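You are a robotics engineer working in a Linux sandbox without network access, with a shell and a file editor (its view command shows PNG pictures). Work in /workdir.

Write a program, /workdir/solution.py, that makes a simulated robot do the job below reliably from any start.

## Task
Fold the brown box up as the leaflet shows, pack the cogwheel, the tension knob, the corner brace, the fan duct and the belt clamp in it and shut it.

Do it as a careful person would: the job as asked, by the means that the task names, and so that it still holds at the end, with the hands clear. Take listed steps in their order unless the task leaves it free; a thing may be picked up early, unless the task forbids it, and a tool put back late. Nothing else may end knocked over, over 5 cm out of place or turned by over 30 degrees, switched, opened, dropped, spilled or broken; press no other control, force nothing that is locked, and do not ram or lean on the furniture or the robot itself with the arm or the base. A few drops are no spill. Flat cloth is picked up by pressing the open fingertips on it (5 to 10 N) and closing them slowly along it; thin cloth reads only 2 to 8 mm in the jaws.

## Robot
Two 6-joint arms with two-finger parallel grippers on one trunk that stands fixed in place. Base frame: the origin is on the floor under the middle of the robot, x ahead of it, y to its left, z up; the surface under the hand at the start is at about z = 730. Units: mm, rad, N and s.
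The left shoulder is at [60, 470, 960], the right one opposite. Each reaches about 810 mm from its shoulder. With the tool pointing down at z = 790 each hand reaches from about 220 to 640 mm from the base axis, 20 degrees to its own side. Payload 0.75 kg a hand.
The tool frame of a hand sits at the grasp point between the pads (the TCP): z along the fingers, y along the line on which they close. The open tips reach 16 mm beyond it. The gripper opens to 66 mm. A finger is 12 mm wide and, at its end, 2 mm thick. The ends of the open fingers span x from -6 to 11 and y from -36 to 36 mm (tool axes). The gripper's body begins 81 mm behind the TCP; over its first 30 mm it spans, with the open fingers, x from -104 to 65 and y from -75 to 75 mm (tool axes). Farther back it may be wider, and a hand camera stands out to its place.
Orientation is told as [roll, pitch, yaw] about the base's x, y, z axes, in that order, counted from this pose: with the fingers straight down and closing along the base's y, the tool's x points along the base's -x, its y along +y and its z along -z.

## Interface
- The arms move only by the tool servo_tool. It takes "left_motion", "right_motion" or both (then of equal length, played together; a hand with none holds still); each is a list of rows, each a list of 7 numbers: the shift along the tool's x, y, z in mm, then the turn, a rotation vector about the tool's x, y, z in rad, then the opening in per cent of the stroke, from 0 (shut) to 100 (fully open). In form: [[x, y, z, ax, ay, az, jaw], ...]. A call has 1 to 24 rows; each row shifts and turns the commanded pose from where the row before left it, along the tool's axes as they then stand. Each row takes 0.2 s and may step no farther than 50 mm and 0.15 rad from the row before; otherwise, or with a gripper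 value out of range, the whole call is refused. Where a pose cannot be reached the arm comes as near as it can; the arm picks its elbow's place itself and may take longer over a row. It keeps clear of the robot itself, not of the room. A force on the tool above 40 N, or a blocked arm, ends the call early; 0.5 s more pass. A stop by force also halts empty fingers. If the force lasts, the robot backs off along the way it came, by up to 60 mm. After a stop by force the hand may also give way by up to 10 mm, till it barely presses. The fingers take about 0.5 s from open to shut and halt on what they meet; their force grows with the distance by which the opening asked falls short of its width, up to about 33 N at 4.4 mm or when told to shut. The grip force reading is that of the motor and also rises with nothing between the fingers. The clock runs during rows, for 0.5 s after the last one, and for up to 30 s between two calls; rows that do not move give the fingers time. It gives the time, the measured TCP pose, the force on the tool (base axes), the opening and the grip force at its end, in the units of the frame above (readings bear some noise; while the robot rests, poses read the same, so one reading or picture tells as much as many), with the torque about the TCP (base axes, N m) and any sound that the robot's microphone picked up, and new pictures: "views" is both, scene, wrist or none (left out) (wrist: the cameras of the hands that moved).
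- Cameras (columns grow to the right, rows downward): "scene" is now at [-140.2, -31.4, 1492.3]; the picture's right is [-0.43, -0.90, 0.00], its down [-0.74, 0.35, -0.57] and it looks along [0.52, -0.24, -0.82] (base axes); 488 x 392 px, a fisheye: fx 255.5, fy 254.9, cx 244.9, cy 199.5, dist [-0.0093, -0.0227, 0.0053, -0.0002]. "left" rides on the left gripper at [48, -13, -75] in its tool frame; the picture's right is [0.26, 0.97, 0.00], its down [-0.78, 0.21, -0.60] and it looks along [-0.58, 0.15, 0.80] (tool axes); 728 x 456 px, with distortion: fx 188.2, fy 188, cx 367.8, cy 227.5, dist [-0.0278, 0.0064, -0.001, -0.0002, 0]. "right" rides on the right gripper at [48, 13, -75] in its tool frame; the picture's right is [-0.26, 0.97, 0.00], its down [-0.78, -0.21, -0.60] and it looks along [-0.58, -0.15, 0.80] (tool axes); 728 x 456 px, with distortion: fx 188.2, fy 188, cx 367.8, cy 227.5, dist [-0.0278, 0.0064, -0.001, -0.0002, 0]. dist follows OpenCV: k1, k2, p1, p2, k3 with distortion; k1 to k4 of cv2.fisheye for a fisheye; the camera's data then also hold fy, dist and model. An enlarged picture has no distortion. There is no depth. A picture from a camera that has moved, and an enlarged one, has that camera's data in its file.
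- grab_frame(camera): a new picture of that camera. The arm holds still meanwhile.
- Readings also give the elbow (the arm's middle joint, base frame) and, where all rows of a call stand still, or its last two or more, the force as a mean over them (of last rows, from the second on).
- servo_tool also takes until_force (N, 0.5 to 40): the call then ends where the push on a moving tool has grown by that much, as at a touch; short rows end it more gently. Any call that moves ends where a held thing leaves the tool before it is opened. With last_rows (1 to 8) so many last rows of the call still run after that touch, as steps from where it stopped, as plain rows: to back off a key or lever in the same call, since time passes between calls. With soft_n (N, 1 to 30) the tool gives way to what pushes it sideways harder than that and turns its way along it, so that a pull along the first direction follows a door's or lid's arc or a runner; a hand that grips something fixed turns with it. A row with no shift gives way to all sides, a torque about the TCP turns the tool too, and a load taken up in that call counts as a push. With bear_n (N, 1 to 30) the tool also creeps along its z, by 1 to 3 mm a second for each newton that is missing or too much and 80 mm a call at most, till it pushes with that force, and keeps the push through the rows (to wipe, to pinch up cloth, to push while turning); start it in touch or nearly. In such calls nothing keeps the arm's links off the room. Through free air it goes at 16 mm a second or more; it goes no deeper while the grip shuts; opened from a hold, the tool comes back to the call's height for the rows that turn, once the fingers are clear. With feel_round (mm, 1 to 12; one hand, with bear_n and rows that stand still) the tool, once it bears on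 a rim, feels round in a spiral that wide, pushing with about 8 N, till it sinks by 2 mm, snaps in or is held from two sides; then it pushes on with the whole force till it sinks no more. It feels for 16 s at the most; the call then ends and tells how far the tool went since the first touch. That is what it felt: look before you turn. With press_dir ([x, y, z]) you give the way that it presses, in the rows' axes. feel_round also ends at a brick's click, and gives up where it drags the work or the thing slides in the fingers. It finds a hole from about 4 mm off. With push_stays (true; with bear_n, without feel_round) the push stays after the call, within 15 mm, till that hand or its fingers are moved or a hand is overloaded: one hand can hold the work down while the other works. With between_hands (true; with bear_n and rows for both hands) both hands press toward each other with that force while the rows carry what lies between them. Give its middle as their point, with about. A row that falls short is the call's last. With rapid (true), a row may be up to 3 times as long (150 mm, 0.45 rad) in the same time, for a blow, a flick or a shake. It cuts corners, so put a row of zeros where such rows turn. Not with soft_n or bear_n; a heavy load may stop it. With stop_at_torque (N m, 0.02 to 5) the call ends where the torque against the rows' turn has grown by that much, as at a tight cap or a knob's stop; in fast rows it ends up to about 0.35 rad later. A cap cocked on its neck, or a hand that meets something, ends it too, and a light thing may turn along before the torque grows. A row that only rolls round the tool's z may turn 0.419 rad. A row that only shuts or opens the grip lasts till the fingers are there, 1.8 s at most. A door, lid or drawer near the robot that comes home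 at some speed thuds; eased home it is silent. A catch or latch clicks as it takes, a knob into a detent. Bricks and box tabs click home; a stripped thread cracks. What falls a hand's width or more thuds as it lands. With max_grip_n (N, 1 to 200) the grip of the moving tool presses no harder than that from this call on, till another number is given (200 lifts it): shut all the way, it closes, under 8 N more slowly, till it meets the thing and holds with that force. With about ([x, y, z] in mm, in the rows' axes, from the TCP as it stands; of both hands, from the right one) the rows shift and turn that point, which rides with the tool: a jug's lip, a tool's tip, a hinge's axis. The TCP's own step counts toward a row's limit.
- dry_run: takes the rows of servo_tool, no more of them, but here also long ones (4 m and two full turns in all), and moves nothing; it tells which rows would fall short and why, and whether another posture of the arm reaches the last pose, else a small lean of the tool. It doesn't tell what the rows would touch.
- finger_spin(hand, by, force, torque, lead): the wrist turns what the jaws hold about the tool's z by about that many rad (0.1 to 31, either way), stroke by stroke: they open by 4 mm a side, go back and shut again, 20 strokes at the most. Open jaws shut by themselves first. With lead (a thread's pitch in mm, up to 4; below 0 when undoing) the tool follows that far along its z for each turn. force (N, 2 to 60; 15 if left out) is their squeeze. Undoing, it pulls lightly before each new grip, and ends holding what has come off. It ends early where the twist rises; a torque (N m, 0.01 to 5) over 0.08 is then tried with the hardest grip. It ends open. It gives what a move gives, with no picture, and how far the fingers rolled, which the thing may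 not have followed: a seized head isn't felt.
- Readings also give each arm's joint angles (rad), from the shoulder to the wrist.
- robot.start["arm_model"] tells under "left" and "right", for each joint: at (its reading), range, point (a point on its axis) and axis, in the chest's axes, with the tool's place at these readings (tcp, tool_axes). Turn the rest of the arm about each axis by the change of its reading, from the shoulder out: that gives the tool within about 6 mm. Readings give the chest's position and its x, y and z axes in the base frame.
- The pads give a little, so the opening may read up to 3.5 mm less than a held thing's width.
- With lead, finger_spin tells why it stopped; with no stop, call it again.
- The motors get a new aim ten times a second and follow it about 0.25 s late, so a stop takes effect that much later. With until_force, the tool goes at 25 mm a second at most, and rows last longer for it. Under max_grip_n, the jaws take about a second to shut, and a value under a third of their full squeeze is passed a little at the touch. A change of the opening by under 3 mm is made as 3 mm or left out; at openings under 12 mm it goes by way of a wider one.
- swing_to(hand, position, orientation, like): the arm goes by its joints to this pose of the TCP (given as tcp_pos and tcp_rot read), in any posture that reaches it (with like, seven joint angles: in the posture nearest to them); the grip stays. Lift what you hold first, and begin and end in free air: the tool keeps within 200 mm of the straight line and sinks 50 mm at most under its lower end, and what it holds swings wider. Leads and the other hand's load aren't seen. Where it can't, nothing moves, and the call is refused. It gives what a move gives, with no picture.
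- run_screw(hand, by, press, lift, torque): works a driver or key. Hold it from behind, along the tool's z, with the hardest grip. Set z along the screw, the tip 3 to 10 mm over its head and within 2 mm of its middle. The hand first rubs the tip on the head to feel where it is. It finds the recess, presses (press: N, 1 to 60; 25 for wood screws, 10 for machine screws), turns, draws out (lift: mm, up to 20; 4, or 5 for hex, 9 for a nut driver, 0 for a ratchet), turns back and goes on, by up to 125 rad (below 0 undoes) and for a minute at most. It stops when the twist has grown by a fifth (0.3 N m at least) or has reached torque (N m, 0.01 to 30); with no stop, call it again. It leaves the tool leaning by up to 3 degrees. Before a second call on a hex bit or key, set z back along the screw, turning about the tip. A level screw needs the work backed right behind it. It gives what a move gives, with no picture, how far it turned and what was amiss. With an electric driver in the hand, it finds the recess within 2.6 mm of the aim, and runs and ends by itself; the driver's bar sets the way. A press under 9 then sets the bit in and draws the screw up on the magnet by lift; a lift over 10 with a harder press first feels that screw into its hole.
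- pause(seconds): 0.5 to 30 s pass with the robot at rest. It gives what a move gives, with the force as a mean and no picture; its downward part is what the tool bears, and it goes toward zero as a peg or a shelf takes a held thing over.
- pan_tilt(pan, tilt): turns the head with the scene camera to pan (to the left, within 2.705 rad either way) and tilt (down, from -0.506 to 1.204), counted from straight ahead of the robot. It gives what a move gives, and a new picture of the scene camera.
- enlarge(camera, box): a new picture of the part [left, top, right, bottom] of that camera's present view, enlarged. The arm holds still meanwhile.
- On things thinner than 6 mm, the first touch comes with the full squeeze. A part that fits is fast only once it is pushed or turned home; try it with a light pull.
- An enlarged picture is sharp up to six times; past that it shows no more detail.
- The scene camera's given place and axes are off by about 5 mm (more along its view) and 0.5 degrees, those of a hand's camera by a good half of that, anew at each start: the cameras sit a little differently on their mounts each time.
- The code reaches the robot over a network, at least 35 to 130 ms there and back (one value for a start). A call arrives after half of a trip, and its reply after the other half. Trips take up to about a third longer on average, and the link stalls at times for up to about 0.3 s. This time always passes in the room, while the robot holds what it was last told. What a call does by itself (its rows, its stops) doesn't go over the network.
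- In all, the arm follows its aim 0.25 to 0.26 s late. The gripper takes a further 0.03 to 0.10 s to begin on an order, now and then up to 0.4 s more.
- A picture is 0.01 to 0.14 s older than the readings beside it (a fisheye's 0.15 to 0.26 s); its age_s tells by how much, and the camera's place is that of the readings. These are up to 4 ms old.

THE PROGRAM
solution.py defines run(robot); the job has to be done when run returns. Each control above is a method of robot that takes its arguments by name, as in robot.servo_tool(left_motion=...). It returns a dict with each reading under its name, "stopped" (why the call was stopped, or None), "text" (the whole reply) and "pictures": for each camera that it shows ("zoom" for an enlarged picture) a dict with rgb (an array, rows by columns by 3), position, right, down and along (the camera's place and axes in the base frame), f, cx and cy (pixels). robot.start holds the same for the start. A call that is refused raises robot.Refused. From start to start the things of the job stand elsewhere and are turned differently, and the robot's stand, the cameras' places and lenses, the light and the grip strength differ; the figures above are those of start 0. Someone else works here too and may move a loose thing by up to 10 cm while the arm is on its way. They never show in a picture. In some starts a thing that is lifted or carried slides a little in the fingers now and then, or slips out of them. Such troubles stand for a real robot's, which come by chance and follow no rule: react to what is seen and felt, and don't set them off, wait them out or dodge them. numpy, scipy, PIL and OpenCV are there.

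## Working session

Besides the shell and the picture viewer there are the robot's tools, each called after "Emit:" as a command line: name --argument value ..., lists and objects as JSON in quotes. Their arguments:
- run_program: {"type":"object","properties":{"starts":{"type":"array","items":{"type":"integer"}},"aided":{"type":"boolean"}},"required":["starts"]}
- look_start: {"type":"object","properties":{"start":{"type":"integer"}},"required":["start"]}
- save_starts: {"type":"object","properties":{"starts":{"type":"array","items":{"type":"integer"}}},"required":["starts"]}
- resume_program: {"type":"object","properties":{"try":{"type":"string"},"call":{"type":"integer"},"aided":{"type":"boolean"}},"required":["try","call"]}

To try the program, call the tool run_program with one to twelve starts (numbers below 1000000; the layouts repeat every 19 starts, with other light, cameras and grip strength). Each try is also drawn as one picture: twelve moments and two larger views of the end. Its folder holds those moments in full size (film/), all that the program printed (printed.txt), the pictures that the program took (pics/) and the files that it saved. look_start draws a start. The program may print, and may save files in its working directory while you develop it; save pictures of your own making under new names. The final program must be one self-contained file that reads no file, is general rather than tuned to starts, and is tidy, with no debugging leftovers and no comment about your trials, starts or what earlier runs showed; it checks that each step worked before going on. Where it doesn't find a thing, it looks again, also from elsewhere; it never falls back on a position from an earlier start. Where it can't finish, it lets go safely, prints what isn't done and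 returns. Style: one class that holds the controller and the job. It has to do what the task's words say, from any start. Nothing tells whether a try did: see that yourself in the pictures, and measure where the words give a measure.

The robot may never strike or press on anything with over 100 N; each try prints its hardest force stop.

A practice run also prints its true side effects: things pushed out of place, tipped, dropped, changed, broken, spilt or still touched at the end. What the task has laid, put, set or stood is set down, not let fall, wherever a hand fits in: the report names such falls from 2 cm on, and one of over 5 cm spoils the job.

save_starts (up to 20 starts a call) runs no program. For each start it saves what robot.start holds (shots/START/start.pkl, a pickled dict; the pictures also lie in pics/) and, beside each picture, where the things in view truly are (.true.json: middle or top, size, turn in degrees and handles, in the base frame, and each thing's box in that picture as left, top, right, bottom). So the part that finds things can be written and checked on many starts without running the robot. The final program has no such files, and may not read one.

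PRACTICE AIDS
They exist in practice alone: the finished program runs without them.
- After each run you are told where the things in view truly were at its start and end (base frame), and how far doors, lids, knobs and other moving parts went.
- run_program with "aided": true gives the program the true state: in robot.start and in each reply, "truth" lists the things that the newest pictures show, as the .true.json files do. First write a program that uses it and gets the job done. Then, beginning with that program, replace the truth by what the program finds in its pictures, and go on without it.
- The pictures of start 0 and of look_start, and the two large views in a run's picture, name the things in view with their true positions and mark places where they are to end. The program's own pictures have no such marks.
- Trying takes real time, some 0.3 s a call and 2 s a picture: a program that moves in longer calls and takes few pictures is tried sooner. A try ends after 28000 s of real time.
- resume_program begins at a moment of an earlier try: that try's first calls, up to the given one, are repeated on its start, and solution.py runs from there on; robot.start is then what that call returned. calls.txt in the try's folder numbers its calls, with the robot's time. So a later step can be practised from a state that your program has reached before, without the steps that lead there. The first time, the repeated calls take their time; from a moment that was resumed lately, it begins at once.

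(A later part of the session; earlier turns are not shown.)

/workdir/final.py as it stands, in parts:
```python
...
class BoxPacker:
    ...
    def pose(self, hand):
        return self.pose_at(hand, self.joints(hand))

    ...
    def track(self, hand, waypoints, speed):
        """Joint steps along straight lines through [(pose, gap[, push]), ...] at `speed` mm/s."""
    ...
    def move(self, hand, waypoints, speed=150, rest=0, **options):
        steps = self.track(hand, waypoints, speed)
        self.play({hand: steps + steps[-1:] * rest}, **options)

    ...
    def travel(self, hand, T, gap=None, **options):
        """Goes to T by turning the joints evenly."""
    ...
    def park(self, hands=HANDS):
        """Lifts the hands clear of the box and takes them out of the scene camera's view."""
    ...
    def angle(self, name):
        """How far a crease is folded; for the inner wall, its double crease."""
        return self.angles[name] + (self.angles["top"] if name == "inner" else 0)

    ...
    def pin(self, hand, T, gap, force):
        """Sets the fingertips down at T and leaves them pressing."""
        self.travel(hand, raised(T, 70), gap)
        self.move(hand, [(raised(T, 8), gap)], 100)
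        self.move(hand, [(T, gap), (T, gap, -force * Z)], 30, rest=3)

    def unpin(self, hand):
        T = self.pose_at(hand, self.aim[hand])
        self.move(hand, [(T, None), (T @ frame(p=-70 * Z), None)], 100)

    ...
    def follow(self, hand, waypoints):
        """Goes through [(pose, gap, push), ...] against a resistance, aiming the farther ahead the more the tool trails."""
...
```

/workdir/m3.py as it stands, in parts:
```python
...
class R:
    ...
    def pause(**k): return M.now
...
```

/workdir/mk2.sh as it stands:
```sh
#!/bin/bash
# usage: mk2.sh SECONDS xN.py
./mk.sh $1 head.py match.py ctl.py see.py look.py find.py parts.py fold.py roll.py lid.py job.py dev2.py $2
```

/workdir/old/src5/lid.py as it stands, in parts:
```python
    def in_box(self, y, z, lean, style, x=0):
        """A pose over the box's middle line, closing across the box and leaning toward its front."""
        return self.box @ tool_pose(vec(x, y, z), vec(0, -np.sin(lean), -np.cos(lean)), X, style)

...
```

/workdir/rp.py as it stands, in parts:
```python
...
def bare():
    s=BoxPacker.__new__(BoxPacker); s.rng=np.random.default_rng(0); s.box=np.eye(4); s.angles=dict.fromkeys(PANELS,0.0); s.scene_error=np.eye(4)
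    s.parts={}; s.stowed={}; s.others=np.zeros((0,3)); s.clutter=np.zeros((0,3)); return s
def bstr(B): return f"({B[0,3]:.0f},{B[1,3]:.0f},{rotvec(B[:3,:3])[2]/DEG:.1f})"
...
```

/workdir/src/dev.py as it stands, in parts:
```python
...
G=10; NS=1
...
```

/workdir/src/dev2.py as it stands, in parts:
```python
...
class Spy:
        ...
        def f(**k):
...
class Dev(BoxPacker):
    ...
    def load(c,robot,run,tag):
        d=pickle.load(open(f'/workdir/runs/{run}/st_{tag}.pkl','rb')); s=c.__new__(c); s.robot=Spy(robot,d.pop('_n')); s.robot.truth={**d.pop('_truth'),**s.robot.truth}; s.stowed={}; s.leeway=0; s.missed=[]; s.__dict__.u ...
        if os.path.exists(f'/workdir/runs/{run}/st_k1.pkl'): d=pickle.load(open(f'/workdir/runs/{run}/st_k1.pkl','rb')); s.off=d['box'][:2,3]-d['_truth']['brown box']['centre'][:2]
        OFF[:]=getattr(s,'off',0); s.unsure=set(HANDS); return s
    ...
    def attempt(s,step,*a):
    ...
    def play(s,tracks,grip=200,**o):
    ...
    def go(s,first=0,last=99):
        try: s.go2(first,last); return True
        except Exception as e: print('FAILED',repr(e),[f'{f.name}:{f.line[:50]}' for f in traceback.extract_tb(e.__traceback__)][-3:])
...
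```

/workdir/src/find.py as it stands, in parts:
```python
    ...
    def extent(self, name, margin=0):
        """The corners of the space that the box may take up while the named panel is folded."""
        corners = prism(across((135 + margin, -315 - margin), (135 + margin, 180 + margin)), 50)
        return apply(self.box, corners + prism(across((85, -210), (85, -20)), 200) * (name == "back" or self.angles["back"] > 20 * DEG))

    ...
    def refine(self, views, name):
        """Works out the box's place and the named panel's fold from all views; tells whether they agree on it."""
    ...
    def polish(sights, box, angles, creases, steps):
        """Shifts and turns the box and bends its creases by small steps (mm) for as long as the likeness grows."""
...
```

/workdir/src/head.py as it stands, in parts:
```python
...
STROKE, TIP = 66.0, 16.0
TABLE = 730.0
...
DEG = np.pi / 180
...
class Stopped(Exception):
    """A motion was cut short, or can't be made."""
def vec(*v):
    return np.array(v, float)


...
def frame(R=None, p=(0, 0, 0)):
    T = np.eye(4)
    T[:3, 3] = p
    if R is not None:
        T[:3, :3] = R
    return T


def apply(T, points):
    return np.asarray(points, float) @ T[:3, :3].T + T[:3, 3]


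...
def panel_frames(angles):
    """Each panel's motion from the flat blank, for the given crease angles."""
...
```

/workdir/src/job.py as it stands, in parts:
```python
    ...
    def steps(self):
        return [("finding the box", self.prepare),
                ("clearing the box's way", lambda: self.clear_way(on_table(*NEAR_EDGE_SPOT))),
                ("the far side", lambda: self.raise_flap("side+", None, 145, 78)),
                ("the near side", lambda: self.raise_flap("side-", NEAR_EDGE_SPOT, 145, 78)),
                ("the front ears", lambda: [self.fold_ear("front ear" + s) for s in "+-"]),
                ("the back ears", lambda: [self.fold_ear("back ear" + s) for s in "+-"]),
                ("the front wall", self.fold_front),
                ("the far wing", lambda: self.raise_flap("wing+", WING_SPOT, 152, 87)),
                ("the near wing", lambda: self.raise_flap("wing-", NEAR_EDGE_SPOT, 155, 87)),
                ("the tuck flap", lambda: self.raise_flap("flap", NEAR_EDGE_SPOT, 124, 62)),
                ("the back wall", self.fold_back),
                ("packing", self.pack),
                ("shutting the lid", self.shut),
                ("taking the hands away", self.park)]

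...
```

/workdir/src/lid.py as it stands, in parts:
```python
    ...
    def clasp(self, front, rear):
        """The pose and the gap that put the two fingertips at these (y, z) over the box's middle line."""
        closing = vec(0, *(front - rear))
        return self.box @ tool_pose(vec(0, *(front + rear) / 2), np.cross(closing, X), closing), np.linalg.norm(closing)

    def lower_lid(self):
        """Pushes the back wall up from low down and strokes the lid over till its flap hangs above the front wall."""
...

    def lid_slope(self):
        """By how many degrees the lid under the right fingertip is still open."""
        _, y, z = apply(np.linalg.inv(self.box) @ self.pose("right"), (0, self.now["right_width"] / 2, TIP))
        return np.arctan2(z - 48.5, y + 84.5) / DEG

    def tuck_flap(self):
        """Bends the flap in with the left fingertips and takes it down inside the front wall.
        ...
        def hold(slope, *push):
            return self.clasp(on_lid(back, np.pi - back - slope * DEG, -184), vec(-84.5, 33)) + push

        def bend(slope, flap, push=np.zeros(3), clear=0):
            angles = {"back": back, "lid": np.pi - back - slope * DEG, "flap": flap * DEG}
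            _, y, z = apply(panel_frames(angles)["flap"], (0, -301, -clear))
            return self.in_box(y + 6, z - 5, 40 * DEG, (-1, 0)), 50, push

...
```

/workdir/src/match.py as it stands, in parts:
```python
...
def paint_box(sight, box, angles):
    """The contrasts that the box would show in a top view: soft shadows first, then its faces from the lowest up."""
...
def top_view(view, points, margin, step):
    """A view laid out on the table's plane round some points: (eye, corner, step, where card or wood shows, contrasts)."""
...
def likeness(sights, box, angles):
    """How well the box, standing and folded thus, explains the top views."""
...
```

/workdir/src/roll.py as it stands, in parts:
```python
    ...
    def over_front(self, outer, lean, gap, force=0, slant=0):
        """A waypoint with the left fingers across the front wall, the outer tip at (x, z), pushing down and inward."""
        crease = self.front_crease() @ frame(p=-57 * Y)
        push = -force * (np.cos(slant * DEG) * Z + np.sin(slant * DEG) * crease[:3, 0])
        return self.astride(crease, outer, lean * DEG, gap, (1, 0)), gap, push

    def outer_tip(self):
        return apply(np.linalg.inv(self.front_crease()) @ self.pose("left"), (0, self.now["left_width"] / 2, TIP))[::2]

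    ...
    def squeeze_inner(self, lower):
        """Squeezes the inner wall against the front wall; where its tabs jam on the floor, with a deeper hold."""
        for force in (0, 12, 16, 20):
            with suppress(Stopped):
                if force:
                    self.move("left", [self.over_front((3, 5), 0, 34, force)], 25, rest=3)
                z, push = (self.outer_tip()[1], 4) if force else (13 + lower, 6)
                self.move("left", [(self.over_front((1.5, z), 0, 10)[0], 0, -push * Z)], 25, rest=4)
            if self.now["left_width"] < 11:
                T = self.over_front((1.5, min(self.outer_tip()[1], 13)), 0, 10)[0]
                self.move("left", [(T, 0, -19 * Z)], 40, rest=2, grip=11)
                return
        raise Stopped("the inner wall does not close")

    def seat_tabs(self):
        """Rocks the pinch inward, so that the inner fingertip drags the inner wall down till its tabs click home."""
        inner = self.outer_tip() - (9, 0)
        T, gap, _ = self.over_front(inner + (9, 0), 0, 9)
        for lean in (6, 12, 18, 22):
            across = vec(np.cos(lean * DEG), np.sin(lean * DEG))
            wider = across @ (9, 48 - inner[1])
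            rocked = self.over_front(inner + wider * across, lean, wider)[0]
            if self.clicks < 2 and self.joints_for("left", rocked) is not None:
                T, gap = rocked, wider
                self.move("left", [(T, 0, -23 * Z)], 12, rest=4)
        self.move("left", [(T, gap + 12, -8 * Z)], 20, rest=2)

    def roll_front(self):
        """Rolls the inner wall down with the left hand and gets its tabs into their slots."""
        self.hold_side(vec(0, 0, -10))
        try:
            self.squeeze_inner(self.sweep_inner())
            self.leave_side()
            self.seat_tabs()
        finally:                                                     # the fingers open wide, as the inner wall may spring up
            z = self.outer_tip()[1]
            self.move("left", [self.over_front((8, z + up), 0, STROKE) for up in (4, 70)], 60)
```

View /workdir/runs/097_start106/film.png

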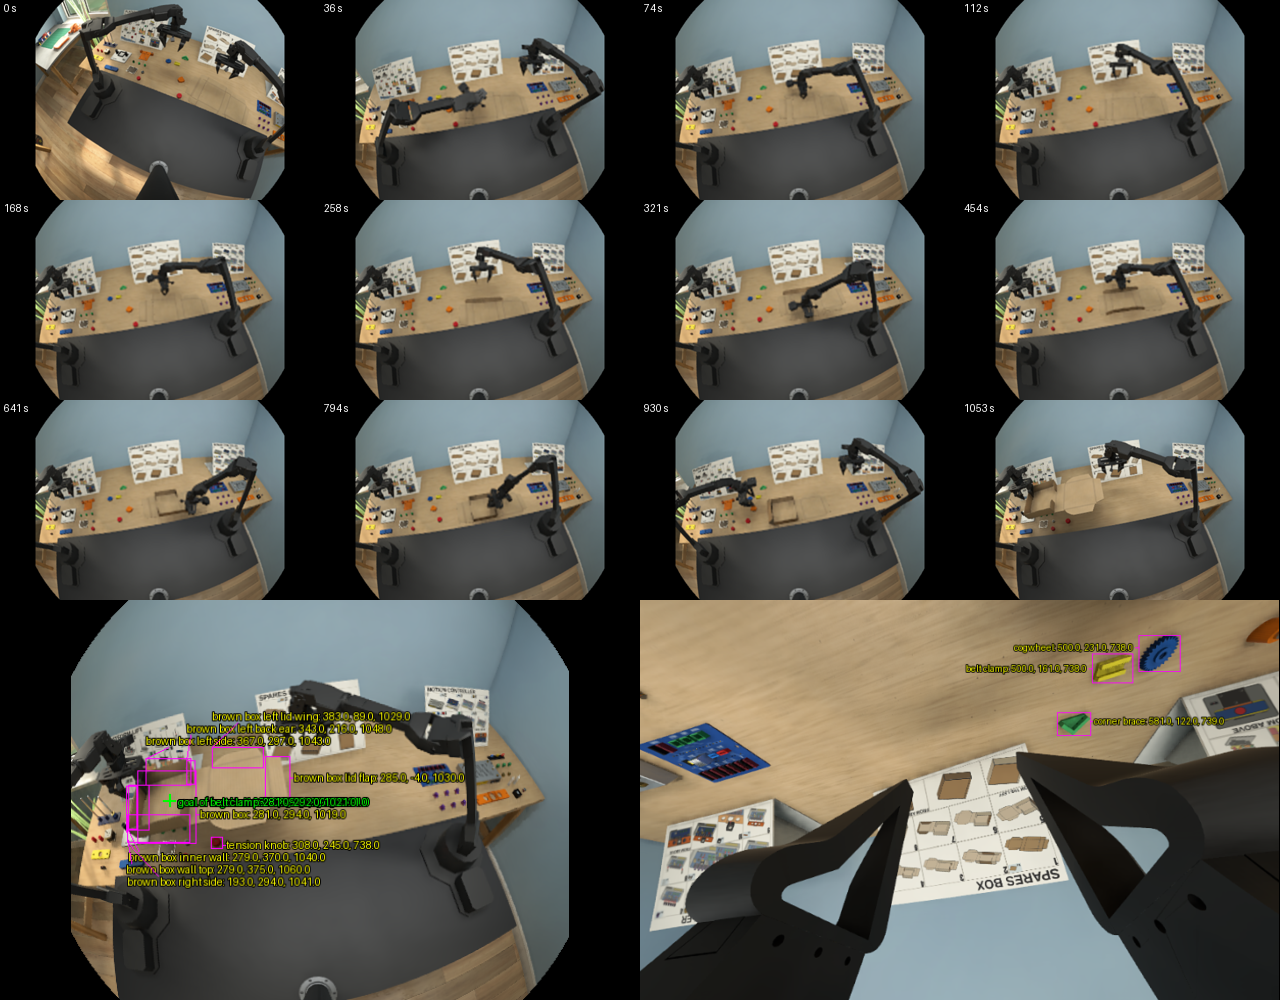

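```bash
cd /workdir
python3 - <<'E'
def sub(f,a,b):
    t=open('src/'+f).read(); assert t.count(a)==1,(f,a,t.count(a)); open('src/'+f,'w').write(t.replace(a,b))
sub('lid.py','''    def lid_slope(self):''','''    def catch_lid(self):
        """Takes a lid that has sprung open again forward, with one fingertip on it and the other behind the back wall."""
        way = [self.clasp(vec(y + 50, z + 42), vec(y, z)) for y, z in ((-205, 130), (-195, 28), (-112, 28), (-88, 36))]
        self.travel("right", *way[0])
        self.move("right", way[1:2], 100)
        self.move("right", way[2:], 40, rest=1)

    def lid_slope(self):''')
t=open('src/lid.py').read(); i=t.index('            _, y, z = apply(panel_frames(angles)["flap"]')
t=t[:i]+'''            _, y, z = apply(panel_frames(angles)["flap"], (0, -304, -clear))
            return self.in_box(y + 6, z - 5, 40 * DEG, (-1, 0)), 50, push

        # the flap has to hang steeply, or it slides down past the fingertips
        self.move("right", [hold(28, -3 * Z), hold(17, -4 * Z)], 25, rest=2)
        slope, flap = self.lid_slope(), min(self.angle("flap") / DEG, 65)
        self.move("left", [bend(slope, flap, clear=25)], 80)
        self.move("left", [bend(slope, flap), bend(slope, 65)], 40)
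        self.follow("left", [bend(slope, 88, -4 * forward)])
        self.move("right", [hold(17, 5 * forward - 4 * Z)])
        slope = np.clip(self.lid_slope(), 14, slope)
        ahead = frame(p=self.follow("left", [bend(slope, 103, -7 * forward)]))
        down = [bend(s, 104, -7 * forward - f * Z) for s, f in ((14, 2), (11, 5))]
        with suppress(Stopped):                                      # the left fingertips end on the front wall's top
            self.play({"left": self.track("left", [(ahead @ T, gap, push) for T, gap, push in down], 14),
                       "right": self.track("right", [hold(14, 5 * forward - 7 * Z), hold(9, 4 * forward - 9 * Z)], 8)})
        if apply(self.pose("left"), Z * TIP)[2] > TABLE + 58:
            raise Stopped("the flap stands on the front wall")
        self.move("right", [hold(7, -9 * Z)], rest=2)
        self.unpin("left")
        self.move("right", [hold(5, -8 * Z)], 20, rest=2)
        if self.lid_slope() > 11:
            raise Stopped("the lid does not go down")

    def close_lid(self):
        self.park(["right"])
        self.pin("left", self.in_box(77, 50, 40 * DEG, (-1, 0)), 50, 20)
        if self.angle("back") + self.angle("lid") > 92 * DEG:
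            self.catch_lid()
        else:
            self.lower_lid()
        self.unpin("left")
        self.tuck_flap()
        self.pin("left", self.in_box(55, 50, 40 * DEG, (-1, 0)), 50, 3)
        self.now = self.robot.pause(seconds=20)
        self.unpin("right")
        self.unpin("left")
'''
open('src/lid.py','w').write(t)
sub('job.py','NEAR_EDGE_SPOT, 124, 62)','NEAR_EDGE_SPOT, 126, 66)')
E
cat > src/x37.py <<'E'
class D2(Dev):
    def lid_slope(s):
        r=super().lid_slope(); print(f'     slope {r:.1f}'); return r
def run(robot):
    global TRACE,CHUNK
    CHUNK=999
    if robot.start['clock']<1200:
        s=D2.load(robot,'097_start106','370'); s.unsure=set(); TRACE=('front','top','inner'); s.attempt(s.roll_front); s.robot.grab_frame(camera='scene'); print(s.robot.truth['brown box'])
    else:
        s=D2.load(robot,'097_start111','770'); s.unsure=set(); TRACE=('back','lid','flap','wing+','wing-'); s.attempt(s.close_lid); s.LIMIT=2; s.QUIET=('shift',); s.go(12,12)
E
./mk2.sh 2400 x37.py
```

```text
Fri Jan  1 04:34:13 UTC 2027
```

Emit:
resume_program --try "097_start106" --call 370 --aided true

```text
start 106: the program ran to its end; ended at 997 s after 37 calls; force stops 1, the hardest at 40 N; side effects: none; picture: runs/098_start106/film.png
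truly, at the start (base frame, mm): brown box middle [351.0, -156.0, 731.0], turned 172.0 degrees; cogwheel middle [500.0, 231.0, 738.0], turned -151.0 degrees; brown box inside top [351.0, -157.0, 733.0], turned 172.0 degrees; tension knob middle [248.0, 56.0, 738.0], turned -107.0 degrees; corner brace middle [581.0, 122.0, 739.0], turned 138.0 degrees; fan duct middle [370.0, 88.0, 738.0], turned 46.0 degrees; belt clamp middle [500.0, 161.0, 738.0], turned -88.0 degrees; brown box front wall middle [365.0, -52.0, 731.0], turned to -0.0 degrees (shut 90.0, open 0.0); brown box right side middle [243.0, -141.0, 731.0], turned to -0.0 degrees (shut 90.0, open 0.0); brown box wall top middle [368.0, -27.0, 731.0], turned to -0.0 degrees (shut 90.0, open 0.0); brown box right front ear middle [257.0, -35.0, 731.0], turned to -0.0 degrees (shut 90.0, open 0.0); brown box back wall middle [337.0, -259.0, 731.0], turned to -0.0 degrees (shut 90.0, open 0.0); brown box left side middle [459.0, -170.0, 731.0], turned to 0.0 degrees (shut 90.0, open 0.0); brown box inner wall middle [372.0, -1.0, 731.0], turned to -0.0 degrees (shut 90.0, open 0.0); brown box right back ear middle [229.0, -244.0, 731.0], turned to 0.0 degrees (shut 90.0, open 0.0); brown box left front ear middle [473.0, -64.0, 731.0], turned to -0.0 degrees (shut 90.0, open 0.0)
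truly, at the end (base frame, mm): brown box middle [341.0, -40.0, 731.0], turned -180.0 degrees; cogwheel middle [500.0, 231.0, 738.0], turned -151.0 degrees; brown box inside top [341.0, -42.0, 733.0], turned -180.0 degrees; tension knob middle [308.0, 245.0, 738.0], turned -148.0 degrees; corner brace middle [581.0, 122.0, 739.0], turned 138.0 degrees; fan duct middle [400.0, 200.0, 738.0], turned 150.0 degrees; belt clamp middle [500.0, 161.0, 738.0], turned -88.0 degrees; brown box wall top middle [340.0, 38.0, 777.0], turned to 77.9 degrees (shut 90.0, open 0.0); brown box left front ear middle [398.0, 38.0, 754.0], turned to 89.6 degrees (shut 90.0, open 0.0); brown box inner wall middle [340.0, 34.0, 756.0], turned to 100.9 degrees (shut 90.0, open 0.0); brown box front wall middle [340.0, 41.0, 754.0], turned to 89.5 degrees (shut 90.0, open 0.0); brown box left back ear middle [402.0, -118.0, 754.0], turned to 91.4 degrees (shut 90.0, open 0.0); brown box left side middle [427.0, -40.0, 754.0], turned to 89.7 degrees (shut 90.0, open 0.0); brown box right front ear middle [282.0, 38.0, 754.0], turned to 89.6 degrees (shut 90.0, open 0.0); brown box back wall middle [341.0, -145.0, 731.0], turned to 0.0 degrees (shut 90.0, open 0.0); brown box right back ear middle [280.0, -119.0, 754.0], turned to 90.1 degrees (shut 90.0, open 0.0)
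truly, parts that move: brown box front wall turns from 90 (shut) to 0 (open) degrees: -0 at the start, -0.1 to 91.6 on the way, 89.5 at the end; brown box right side turns from 90 (shut) to 0 (open) degrees: -0 at the start, -0 to 147.2 on the way, 88.1 at the end; brown box wall top turns from 90 (shut) to 0 (open) degrees: -0 at the start, -0 to 98.9 on the way, 77.9 at the end; brown box right front ear turns from 90 (shut) to 0 (open) degrees: -0 at the start, -26.2 to 150.2 on the way, 89.6 at the end; brown box back wall turns from 90 (shut) to 0 (open) degrees: -0 at the start, -0.7 to 0.5 on the way, 0 at the end; brown box left side turns from 90 (shut) to 0 (open) degrees: 0 at the start, 0 to 138.8 on the way, 89.7 at the end; brown box inner wall turns from 90 (shut) to 0 (open) degrees: -0 at the start, -0.1 to 108.8 on the way, 100.9 at the end; brown box right back ear turns from 90 (shut) to 0 (open) degrees: 0 at the start, -26.7 to 151.4 on the way, 90.1 at the end
```

Emit:
resume_program --try "097_start111" --call 770 --aided true

```text
start 111: the program ran to its end; ended at 1983 s after 38 calls; force stops 4, the hardest at 47 N; side effects: none; picture: runs/099_start111/film.png
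truly, at the start (base frame, mm): brown box middle [295.0, -123.0, 731.0], turned 173.0 degrees; cogwheel middle [490.0, 151.0, 738.0], turned 41.0 degrees; brown box inside top [295.0, -125.0, 733.0], turned 173.0 degrees; tension knob middle [471.0, 63.0, 738.0], turned 164.0 degrees; corner brace middle [336.0, 131.0, 739.0], turned -38.0 degrees; fan duct middle [414.0, 153.0, 738.0], turned -152.0 degrees; belt clamp middle [299.0, 295.0, 738.0], turned 168.0 degrees; brown box inner wall middle [314.0, 31.0, 731.0], turned to -0.0 degrees (shut 90.0, open 0.0); brown box left side middle [404.0, -136.0, 731.0], turned to 0.0 degrees (shut 90.0, open 0.0); brown box wall top middle [311.0, 6.0, 731.0], turned to -0.0 degrees (shut 90.0, open 0.0); brown box front wall middle [307.0, -20.0, 731.0], turned to -0.0 degrees (shut 90.0, open 0.0); brown box left front ear middle [416.0, -30.0, 731.0], turned to -0.0 degrees (shut 90.0, open 0.0); brown box back wall middle [283.0, -227.0, 731.0], turned to -0.0 degrees (shut 90.0, open 0.0); brown box left back ear middle [391.0, -239.0, 731.0], turned to 0.0 degrees (shut 90.0, open 0.0); bed spacer middle [340.0, 425.0, 738.0], turned -90.0 degrees; top bearing middle [275.0, 410.0, 735.0], turned -90.0 degrees
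truly, at the end (base frame, mm): brown box middle [333.0, -12.0, 731.0], turned 180.0 degrees; cogwheel middle [382.0, 16.0, 741.0], turned 39.0 degrees; brown box inside top [333.0, -13.0, 733.0], turned 180.0 degrees; tension knob middle [286.0, -43.0, 741.0], turned -179.0 degrees; corner brace middle [335.0, -11.0, 742.0], turned 89.0 degrees; fan duct middle [286.0, 16.0, 741.0], turned 180.0 degrees; belt clamp middle [381.0, -42.0, 741.0], turned 0.0 degrees; brown box lid middle [333.0, -19.0, 774.0], turned to 94.3 degrees (shut 90.0, open 0.0); brown box wall top middle [333.0, 67.0, 777.0], turned to 89.1 degrees (shut 90.0, open 0.0); brown box lid flap middle [333.0, 59.0, 753.0], turned to 85.4 degrees (shut 90.0, open 0.0); brown box inner wall middle [333.0, 63.0, 754.0], turned to 90.0 degrees (shut 90.0, open 0.0); brown box front wall middle [333.0, 70.0, 754.0], turned to 89.3 degrees (shut 90.0, open 0.0); brown box left front ear middle [391.0, 67.0, 754.0], turned to 89.6 degrees (shut 90.0, open 0.0); brown box left lid wing middle [415.0, -16.0, 757.0], turned to 89.2 degrees (shut 90.0, open 0.0); brown box left side middle [419.0, -12.0, 754.0], turned to 89.5 degrees (shut 90.0, open 0.0); brown box right lid wing middle [250.0, -16.0, 757.0], turned to 88.9 degrees (shut 90.0, open 0.0)
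truly, parts that move: brown box inner wall turns from 90 (shut) to 0 (open) degrees: -0 at the start, -0 to 109.6 on the way, 90 at the end; brown box left side turns from 90 (shut) to 0 (open) degrees: 0 at the start, 0 to 144.7 on the way, 89.5 at the end; brown box wall top turns from 90 (shut) to 0 (open) degrees: -0 at the start, -0 to 97.8 on the way, 89.1 at the end; brown box front wall turns from 90 (shut) to 0 (open) degrees: -0 at the start, -0.1 to 91.3 on the way, 89.3 at the end; brown box left front ear turns from 90 (shut) to 0 (open) degrees: -0 at the start, -19.2 to 151.7 on the way, 89.6 at the end; brown box back wall turns from 90 (shut) to 0 (open) degrees: -0 at the start, -1.3 to 90.6 on the way, 87.6 at the end; brown box left back ear turns from 90 (shut) to 0 (open) degrees: 0 at the start, -19.6 to 153.2 on the way, 89.7 at the end; brown box left lid wing turns from 90 (shut) to 0 (open) degrees: 0 at the start, 0 to 157.3 on the way, 89.2 at the end
```

```bash
cd /workdir; ls -d runs/09[89]*; cut -c1-170 runs/098*/log.txt; cut -c1-170 runs/099*/log.txt | head -60
```

```text
runs/098_start106
runs/099_start111
   > 370 roll_front 
     373r -40,26 w40 F-7,6 (332,-13,0.0) 53,58,17
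     374r -39,26 w2 F0,9  53,58,17
     376l 127,33|83,47 w46 F7,8  49,92,24
     377l 91,40|51,46 w41 F20,20  79,85,21
     378l 90,40|50,46 w41 F12,24  80,85,21
     379l 90,40|49,46 w41 F5,37  80,84,21
     380l 90,39|49,46 w42 F-2,26  80,84,21
     381l 89,40|49,46 w40 F-1,26  81,84,21
     382l 89,40|49,46 w40 F-6,23  81,84,21
     383l 89,39|49,45 w40 F-11,21  81,84,21
     384l 89,39|49,45 w40 F8,26  81,84,21
     385l 90,39|50,45 w40 F7,27  81,84,21
     386l 90,39|50,45 w40 F7,27  81,84,21
     387l 89,40|49,45 w40 F12,24  81,83,21
     388l 89,40|49,46 w40 F11,26  81,83,22
     389l 89,40|49,46 w40 F10,25  81,82,22
     390l 88,40|49,46 w40 F12,29  81,81,24
     391l 90,40|50,46 w40 F11,29 (332,-14,0.0) 81,80,25
     392l 89,41|50,46 w40 F10,29  81,79,26
     393l 89,41|49,46 w40 F10,30  82,78,28
     394l 89,41|50,46 w39 F12,29  82,76,30
     395l 89,41|50,46 w39 F12,29  82,74,32
   !! 396 servo_tool stopped in row 4 (left hand): the force on the tool passed its limit at 40 N (the readings are from after the 
     396l 89,39|46,43 w44 F-8,1  82,71,41
     397l 91,3|56,3 w34 F11,12 (333,-14,0.0) 89,97,61
     398l 83,3|75,3 w8 F-13,1 (333,-15,0.0) 90,71,109
     399l 84,3|75,3 w9 F0,16  90,73,107
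     400r -101,111 w30 F7,-5  90,73,107
     401l 84,4|75,3 w9 F6,20 (333,-14,0.0) 90,75,106
     402l 86,5|75,3 w12 F13,22  91,75,105
     403l 90,7|75,3 w15 F16,23  91,76,104
     404l 93,9|76,3 w18 F18,23 (334,-15,-1.0) 91,76,105
     405l 109,16|75,3 w37 F17,7 (336,-19,0.0) 90,77,104
     406l 118,86|52,86 w66 F1,-6 (338,-39,0.0) 90,78,101
{'name': 'brown box', 'centre': [341.0, -40.0, 731.0], 'size': [173.0, 163.0, 3.0], 'yaw': -180.0, 'tilt': 0, 'foot_top_z': [730.0, 733.0]}
   > 770 close_lid 
     775r -291,48 w50 F-2,6 (333,-9,0.0) 30,-1,65,89,90
     778r -87,60 w50 F-8,4  91,3,65,89,90
     780r -36,83|-89,45 w66 F-7,6 (333,-8,0.0) 90,52,65,89,90
     781l 120,103 w50 F-7,-6  91,53,65,89,90
     782r -33,67|-90,34 w66 F-8,5 (333,-6,0.0) 91,69,65,89,90
     slope 18.7
     783l 100,94 w50 F7,4  91,69,65,89,90
     784l 83,75 w50 F9,5 (334,-7,0.0) 91,71,76,89,90
     785l 77,74 w50 F10,4 (334,-12,0.0) 87,77,82,89,90
     786l 76,72 w50 F2,4  86,79,82,89,90
     787l 77,70 w50 F-0,5  86,80,78,89,90
     788r -29,64|-84,32 w64 F-5,-3 (333,-10,0.0) 86,80,82,89,90
     slope 15.9
     789l 69,66 w50 F14,4  86,79,115,89,90
     790l 68,63 w50 F9,5  86,78,116,89,90
     791l 68,62 w50 F3,4 (333,-9,0.0) 86,78,116,89,90
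     792l 70,47 w50 F1,5 (333,-10,-1.0) 86,83,111,89,90
     792r -26,60|-84,34 w63 F-9,5  86,83,111,89,90
     793r -27,58|-85,35 w62 F-5,8  86,84,115,89,90
     794l 124,91 w50 F-7,-7 (333,-9,0.0) 87,87,90,89,89
     795r -29,51|-87,31 w61 F-7,6 (333,-11,0.0) 87,91,88,89,89
     slope 3.0
     800r -49,119|-107,98 w61 F9,-4  88,94,86,89,89
     801l 101,104 w50 F-8,-6  88,94,85,89,89
== 12 shutting the lid (call 801)
807 t1978 lid (335,-12,0.1) [90,90,86]true[88,94,85]
END cpu 10 {'inner': 90, 'side+': 90, 'top': 89, 'front': 89, 'front ear+': 90, 'back': 88, 'back ear+': 90, 'wing+': 89, 'flap': 85, 'lid': 94, 'wing-': 89, 'side-': 89,
```

```bash
cd /workdir; ls runs/097_start106/p03[5-7]*.png; cat > f12.py <<'E'
from rp import *
from plot import grid as G
def ld(f):
    d=pickle.load(open(f,'rb')); p,pose=d['view']; p=dict(p); p['rgb']=cv2.imread(f[:-4]+'.png')[:,:,::-1].copy(); return (p,pose),d
fs=sorted(glob.glob('runs/097_start106/p03[67]*_inner.pkl'))[-3:]; print(fs)
V=[ld(f) for f in fs]; views=[v for v,_ in V]; s=bare(); s.box=V[1][1]['box']; s.angles=dict(V[1][1]['angles'])
print('after glance',bstr(s.box),[round(s.angles[k]/DEG) for k in ('front','top','inner')])
fine=[top_view(v,s.extent('inner'),20,1.0) for v in views]
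ims=[]
for a in ((53,58,17),(52,85,44)):
    A={**s.angles,**dict(zip(('front','top','inner'),np.radians(a)))}
    sc,box,A=s.polish(fine,s.box,A,['front','top','inner'],(2,1))
    print(a,round(sc),[round(likeness([f],box,A)) for f in fine],[round(A[k]/DEG) for k in ('front','top','inner')],bstr(box))
    ims+=[np.uint8(np.clip(128+128*paint_box(f,box,A),0,255)) for f in fine]
ims+=[np.uint8(np.clip(128+128*f[4],0,255)) for f in fine]
ims=[cv2.resize(cv2.cvtColor(i[::-1,::-1][:,:300].copy(),cv2.COLOR_GRAY2BGR),(300,330)) for i in ims]+[cv2.resize(v[0]['rgb'][:,:,::-1],(300,330)) for v in views]
cv2.imwrite('v/a.png',G([ims[i+3*j] for i in range(3) for j in range(4)],4))
print(s.refine(views,'inner'),[round(s.angles[k]/DEG) for k in ('front','top','inner')])
E
timeout 300 python3 f12.py
```

```text
runs/097_start106/p0365_S_inner.png
runs/097_start106/p0367_W_inner.png
runs/097_start106/p0370_W_inner.png
['runs/097_start106/p0365_S_inner.pkl', 'runs/097_start106/p0367_W_inner.pkl', 'runs/097_start106/p0370_W_inner.pkl']
after glance (332,-13,-0.1) [30, 27, 63]
(53, 58, 17) 3039 [1332, 1376, 331] [53, 58, 21] (332,-13,-0.1)
(52, 85, 44) 2743 [1181, 1248, 314] [52, 86, 43] (332,-13,-0.1)
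True [52, 85, 44]
```

View /workdir/v/a.png

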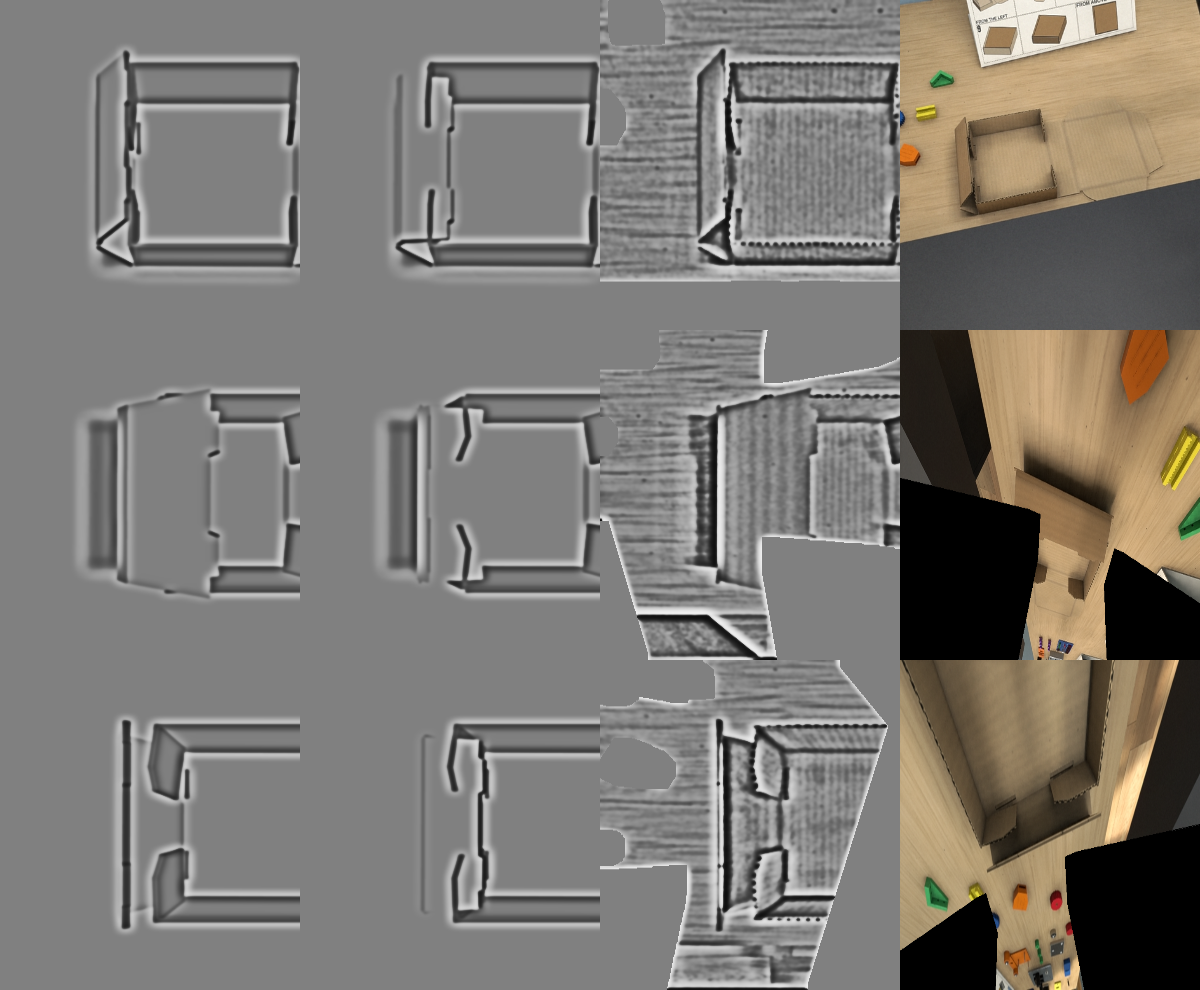

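```bash
cd /workdir; cat > f13.py <<'E'
from rp import *
import time,re
TN={'front wall':'front','wall top':'top','inner wall':'inner'}
def ld(f):
    d=pickle.load(open(f,'rb')); p,pose=d['view']; p=dict(p); p['rgb']=cv2.imread(f[:-4]+'.png')[:,:,::-1].copy(); return (p,pose),d
def cases(pat):
    for run in sorted(glob.glob(pat)):
        fs=sorted(glob.glob(run+'/p*_inner.pkl'))
        for a,b,c in zip(fs,fs[1:],fs[2:]):
            if '_S_' in a and '_W_' in b and '_W_' in c: yield a,b,c
def new(self,views,name,N,sep):
    rough, fine = ([top_view(view, self.extent(name), 20, step) for view in views] for step in (2.0, 1.0))
    guesses = [{**self.angles, **guess} for guess in [{}] + self.guesses(name, 5 if name in ("inner", "lid", "open lid") else 3)]
    guesses.sort(key=lambda angles: -likeness(rough, self.box, angles))
    named = list(self.guesses(name, 90)[0]); starts=[]
    for g in guesses:
        if len(starts)<N and all(max(abs(g[k]-o[k]) for k in named)>sep*DEG for o in starts): starts.append(g)
    old=max((self.polish(fine, self.box, angles, named, (2, 1)) for angles in guesses[:3]), key=by_score)
    t=time.time()
    fits=sorted((self.polish(rough,self.box,a,named,(4,2)) for a in starts),key=by_score,reverse=True)
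    r=max((self.polish(fine,b,a,named,(2,1)) for _,b,a in fits[:3]),key=by_score)
    return old,r,time.time()-t
C=list(cases('runs/097_*')); k=int(sys.argv[1]); f3=lambda A:[round(A[k]/DEG) for k in ('front','top','inner')]
for fs in C[k::2]:
    V=[ld(f) for f in fs]; s=bare(); s.box=V[1][1]['box']; s.angles=dict(V[1][1]['angles']); tr=V[2][1]['truth']
    T={v:tr['brown box '+k]['now']*DEG for k,v in TN.items()}
    if T['front']<20*DEG or T['top']+T['inner']>170*DEG: continue
    old,r,t=new(s,[v for v,_ in V],'inner',12,9)
    print(fs[0][14:23],'true',f3(T),'old',f3(old[2]),round(old[0]),'new',f3(r[2]),round(r[0]),f'{t:.0f}s',flush=True)
E
(timeout 500 python3 f13.py 1 > v/o1.txt 2>&1 &); timeout 500 python3 f13.py 0; sleep 15; cat v/o1.txt
```

```text
104/p0335 true [50, 1, 13] old [55, 0, 0] 1887 new [48, 0, 19] 1878 6s
105/p0447 true [53, 57, 20] old [55, 44, 37] 2793 new [55, 44, 37] 2793 6s
106/p0365 true [53, 58, 17] old [52, 85, 42] 2738 new [54, 73, 61] 2976 6s
108/p0399 true [46, 1, 24] old [48, 4, 16] 2447 new [48, 4, 16] 2447 6s
110/p0418 true [52, 57, 34] old [54, 58, 38] 3269 new [54, 58, 38] 3269 5s
111/p0363 true [52, 57, 28] old [50, 85, 39] 1616 new [49, 72, 20] 2079 6s
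112/p0378 true [48, 1, 18] old [48, 4, 14] 2852 new [48, 4, 14] 2852 6s
113/p0358 true [53, 57, 32] old [54, 58, 35] 3011 new [54, 58, 35] 3011 7s
114/p0357 true [53, 57, 35] old [55, 58, 35] 2255 new [50, 72, 25] 2586 7s
115/p0373 true [53, 57, 34] old [55, 58, 38] 2203 new [50, 72, 25] 2410 7s
116/p0363 true [53, 57, 33] old [55, 58, 35] 2386 new [55, 58, 35] 2386 6s
117/p0414 true [53, 57, 18] old [54, 44, 37] 2778 new [51, 58, 24] 2926 6s
104/p0371 true [53, 53, 13] old [55, 85, 35] 2521 new [54, 72, 51] 2638 6s
105/p0418 true [48, 1, 20] old [50, 2, 16] 2924 new [50, 0, 18] 2913 6s
106/p0335 true [50, 1, 15] old [55, 0, 4] 3017 new [45, 14, 11] 3125 6s
108/p0428 true [52, 56, 24] old [50, 58, 29] 2121 new [50, 58, 29] 2121 6s
110/p0385 true [45, 1, 22] old [41, 9, 20] 2776 new [41, 9, 20] 2776 5s
110/p0448 true [52, 57, 34] old [53, 58, 37] 3445 new [54, 58, 38] 3324 5s
111/p0334 true [47, 1, 23] old [50, 4, 10] 1845 new [40, 19, 17] 1920 6s
112/p0406 true [52, 54, 18] old [52, 85, 47] 2635 new [54, 43, 104] 2519 7s
113/p0328 true [46, 1, 23] old [48, 0, 20] 3113 new [48, 0, 20] 3113 6s
114/p0324 true [48, 1, 10] old [53, 0, 0] 2764 new [51, 0, 1] 2787 6s
115/p0340 true [49, 1, 12] old [55, 0, 0] 2456 new [55, 0, 0] 2456 6s
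116/p0331 true [48, 2, 12] old [49, 4, 6] 2345 new [48, 0, 16] 2399 6s
117/p0383 true [48, 1, 12] old [54, 0, 1] 2256 new [54, 0, 1] 2256 6s
```

```bash
cd /workdir; python3 - <<'E'
def sub(f,a,b):
    t=open('src/'+f).read(); assert t.count(a)==1,(f,a,t.count(a)); open('src/'+f,'w').write(t.replace(a,b))
sub('roll.py','''                z, push = (self.outer_tip()[1], 4) if force else (13 + lower, 6)
''','''                if self.outer_tip()[1] < 8:                          # on the floor the fingertip would catch in a slot
                    self.move("left", [self.over_front((3, 13), 0, 26)], 25, rest=2)
                z, push = (max(self.outer_tip()[1], 10), 3) if force else (13 + lower, 6)
''')
E
cat > src/x38.py <<'E'
def run(robot):
    global TRACE,CHUNK
    CHUNK=999
    s=Dev.load(robot,'097_start106','370'); s.unsure=set(); TRACE=('front','top','inner'); s.attempt(s.roll_front); s.QUIET=('shift','press'); s.LIMIT=4; s.go(6,6)
E
./mk2.sh 900 x38.py
```

```text
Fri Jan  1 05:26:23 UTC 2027
```

Emit:
resume_program --try "097_start106" --call 370 --aided true

```text
start 106: the program ran to its end; ended at 1072 s after 68 calls; force stops 2, the hardest at 40 N; side effects: none; picture: runs/100_start106/film.png
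truly, at the start (base frame, mm): brown box middle [351.0, -156.0, 731.0], turned 172.0 degrees; cogwheel middle [500.0, 231.0, 738.0], turned -151.0 degrees; brown box inside top [351.0, -157.0, 733.0], turned 172.0 degrees; tension knob middle [248.0, 56.0, 738.0], turned -107.0 degrees; corner brace middle [581.0, 122.0, 739.0], turned 138.0 degrees; fan duct middle [370.0, 88.0, 738.0], turned 46.0 degrees; belt clamp middle [500.0, 161.0, 738.0], turned -88.0 degrees; brown box front wall middle [365.0, -52.0, 731.0], turned to -0.0 degrees (shut 90.0, open 0.0); brown box right side middle [243.0, -141.0, 731.0], turned to -0.0 degrees (shut 90.0, open 0.0); brown box wall top middle [368.0, -27.0, 731.0], turned to -0.0 degrees (shut 90.0, open 0.0); brown box right front ear middle [257.0, -35.0, 731.0], turned to -0.0 degrees (shut 90.0, open 0.0); brown box back wall middle [337.0, -259.0, 731.0], turned to -0.0 degrees (shut 90.0, open 0.0); brown box left side middle [459.0, -170.0, 731.0], turned to 0.0 degrees (shut 90.0, open 0.0); brown box inner wall middle [372.0, -1.0, 731.0], turned to -0.0 degrees (shut 90.0, open 0.0); brown box right back ear middle [229.0, -244.0, 731.0], turned to 0.0 degrees (shut 90.0, open 0.0); brown box left front ear middle [473.0, -64.0, 731.0], turned to -0.0 degrees (shut 90.0, open 0.0)
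truly, at the end (base frame, mm): brown box middle [336.0, -12.0, 732.0], turned 180.0 degrees; cogwheel middle [500.0, 231.0, 738.0], turned -151.0 degrees; brown box inside top [336.0, -13.0, 733.0], turned 180.0 degrees; tension knob middle [308.0, 245.0, 738.0], turned -148.0 degrees; corner brace middle [581.0, 122.0, 739.0], turned 138.0 degrees; fan duct middle [400.0, 200.0, 738.0], turned 150.0 degrees; belt clamp middle [500.0, 161.0, 738.0], turned -88.0 degrees; brown box wall top middle [336.0, 67.0, 776.0], turned to 93.5 degrees (shut 90.0, open 0.0); brown box inner wall middle [336.0, 63.0, 754.0], turned to 85.6 degrees (shut 90.0, open 0.0); brown box front wall middle [336.0, 70.0, 754.0], turned to 89.4 degrees (shut 90.0, open 0.0); brown box left side middle [422.0, -12.0, 754.0], turned to 89.7 degrees (shut 90.0, open 0.0); brown box right side middle [249.0, -11.0, 754.0], turned to 89.8 degrees (shut 90.0, open 0.0); brown box left back ear middle [397.0, -91.0, 754.0], turned to 87.4 degrees (shut 90.0, open 0.0); brown box back wall middle [335.0, -116.0, 732.0], turned to -0.0 degrees (shut 90.0, open 0.0); brown box lid middle [335.0, -215.0, 731.0], turned to 0.0 degrees (shut 90.0, open 0.0); top bearing middle [325.0, 360.0, 735.0], turned -90.0 degrees
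truly, parts that move: brown box front wall turns from 90 (shut) to 0 (open) degrees: -0 at the start, -0 to 90.7 on the way, 89.4 at the end; brown box right side turns from 90 (shut) to 0 (open) degrees: -0 at the start, -0 to 90 on the way, 89.8 at the end; brown box wall top turns from 90 (shut) to 0 (open) degrees: -0 at the start, -0 to 97.1 on the way, 93.5 at the end; brown box right front ear turns from 90 (shut) to 0 (open) degrees: -0 at the start, -0 to 136.1 on the way, 89.6 at the end; brown box back wall turns from 90 (shut) to 0 (open) degrees: -0 at the start, -0.5 to 1.2 on the way, -0 at the end; brown box left side turns from 90 (shut) to 0 (open) degrees: 0 at the start, 0 to 90.4 on the way, 89.7 at the end; brown box inner wall turns from 90 (shut) to 0 (open) degrees: -0 at the start, -0 to 109.8 on the way, 85.6 at the end; brown box right back ear turns from 90 (shut) to 0 (open) degrees: 0 at the start, 0 to 90.2 on the way, 90.2 at the end
```

```bash
cd /workdir; cut -c1-150 runs/100*/log.txt | sed -n '22,70p'
```

```text
     394l 88,41|49,46 w39 F3,34  82,77,27
     395l 88,41|49,46 w39 F3,35  82,77,27
   !! 396 servo_tool stopped in row 4 (left hand): the force on the tool passed its limit at 40 N (the readings are from after the 
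     396l 88,42|47,46 w40 F-10,4  84,77,26
   !! 397 servo_tool stopped in row 7 (left hand): the force on the tool passed its limit at 40 N (the readings are from after the 
     397l 91,42|48,45 w43 F-8,2 (335,-15,-1.0) 90,74,27
     398l 90,3|57,3 w33 F6,17 (334,-14,-1.0) 89,97,61
     399l 83,7|56,7 w27 F-17,-10 (332,-10,-1.0) 89,97,61
     400l 83,7|74,7 w9 F-14,-4 (335,-13,-1.0) 90,70,110
     401l 83,3|75,3 w9 F-11,18 (333,-12,-1.0) 90,74,107
     402r -104,111 w30 F8,-5  90,75,106
     403l 84,4|75,3 w9 F7,25  90,74,106
     404l 86,5|75,3 w12 F13,24  91,74,107
     405l 89,7|74,3 w15 F16,24 (334,-12,-1.0) 91,74,106
     406l 92,9|74,3 w19 F18,24 (334,-13,-1.0) 91,76,104
     407l 107,17|74,3 w36 F5,11 (336,-16,-1.0) 90,80,100
     408l 117,84|51,84 w66 F0,-6 (338,-36,-2.0) 90,80,99
== 6 the front wall (call 408)
   > 414 shift 
426 t1037 inner (333,-10,-0.4) [90,94,84]true[90,80,99]
   > 426 press 
   :: 429 ['heard: click, click']
437 t1066 inner (334,-10,-0.6) [90,91,87]
END cpu 17 {'front': 89, 'side-': 90, 'top': 94, 'front ear-': 90, 'back': 0, 'side+': 90, 'inner': 86, 'back ear-': 90, 'front ear+': 90, 'lid': 0, '
```

```bash
cd /workdir; python3 - <<'E'
def sub(f,a,b):
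    t=open('src/'+f).read(); assert t.count(a)==1,(f,a,t.count(a)); open('src/'+f,'w').write(t.replace(a,b))
sub('roll.py','''                if self.outer_tip()[1] < 8:                          # on the floor the fingertip would catch in a slot
                    self.move("left", [self.over_front((3, 13), 0, 26)], 25, rest=2)
''','''                if self.outer_tip()[1] < 10:                         # on the floor the fingertip would catch in a slot
                    self.follow("left", [self.over_front((3, 14), 0, 26)])
''')
sub('roll.py','''            if self.now["left_width"] < 11:
                T = self.over_front((1.5, min(self.outer_tip()[1], 13)), 0, 10)[0]
                self.move("left", [(T, 0, -19 * Z)], 40, rest=2, grip=11)
                return
''','''            if self.now["left_width"] < 11:
                z = self.outer_tip()[1]
                if z > 11:
                    self.move("left", [(self.over_front((1.5, min(z, 13)), 0, 10)[0], 0, -19 * Z)], 40, rest=2, grip=11)
                return
''')
sub('roll.py','''        self.move("left", [(T, gap + 12, -8 * Z)], 20, rest=2)
''','''        self.move("left", [(T, 0, -4 * Z), (T, gap + 12, -2 * Z)], 20, rest=2)
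''')
sub('roll.py','''for up in (4, 70)], 60)''','''for up in (6, 70)], 60)''')
E
./mk2.sh 900 x38.py
```

```text
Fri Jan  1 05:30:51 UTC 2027
```

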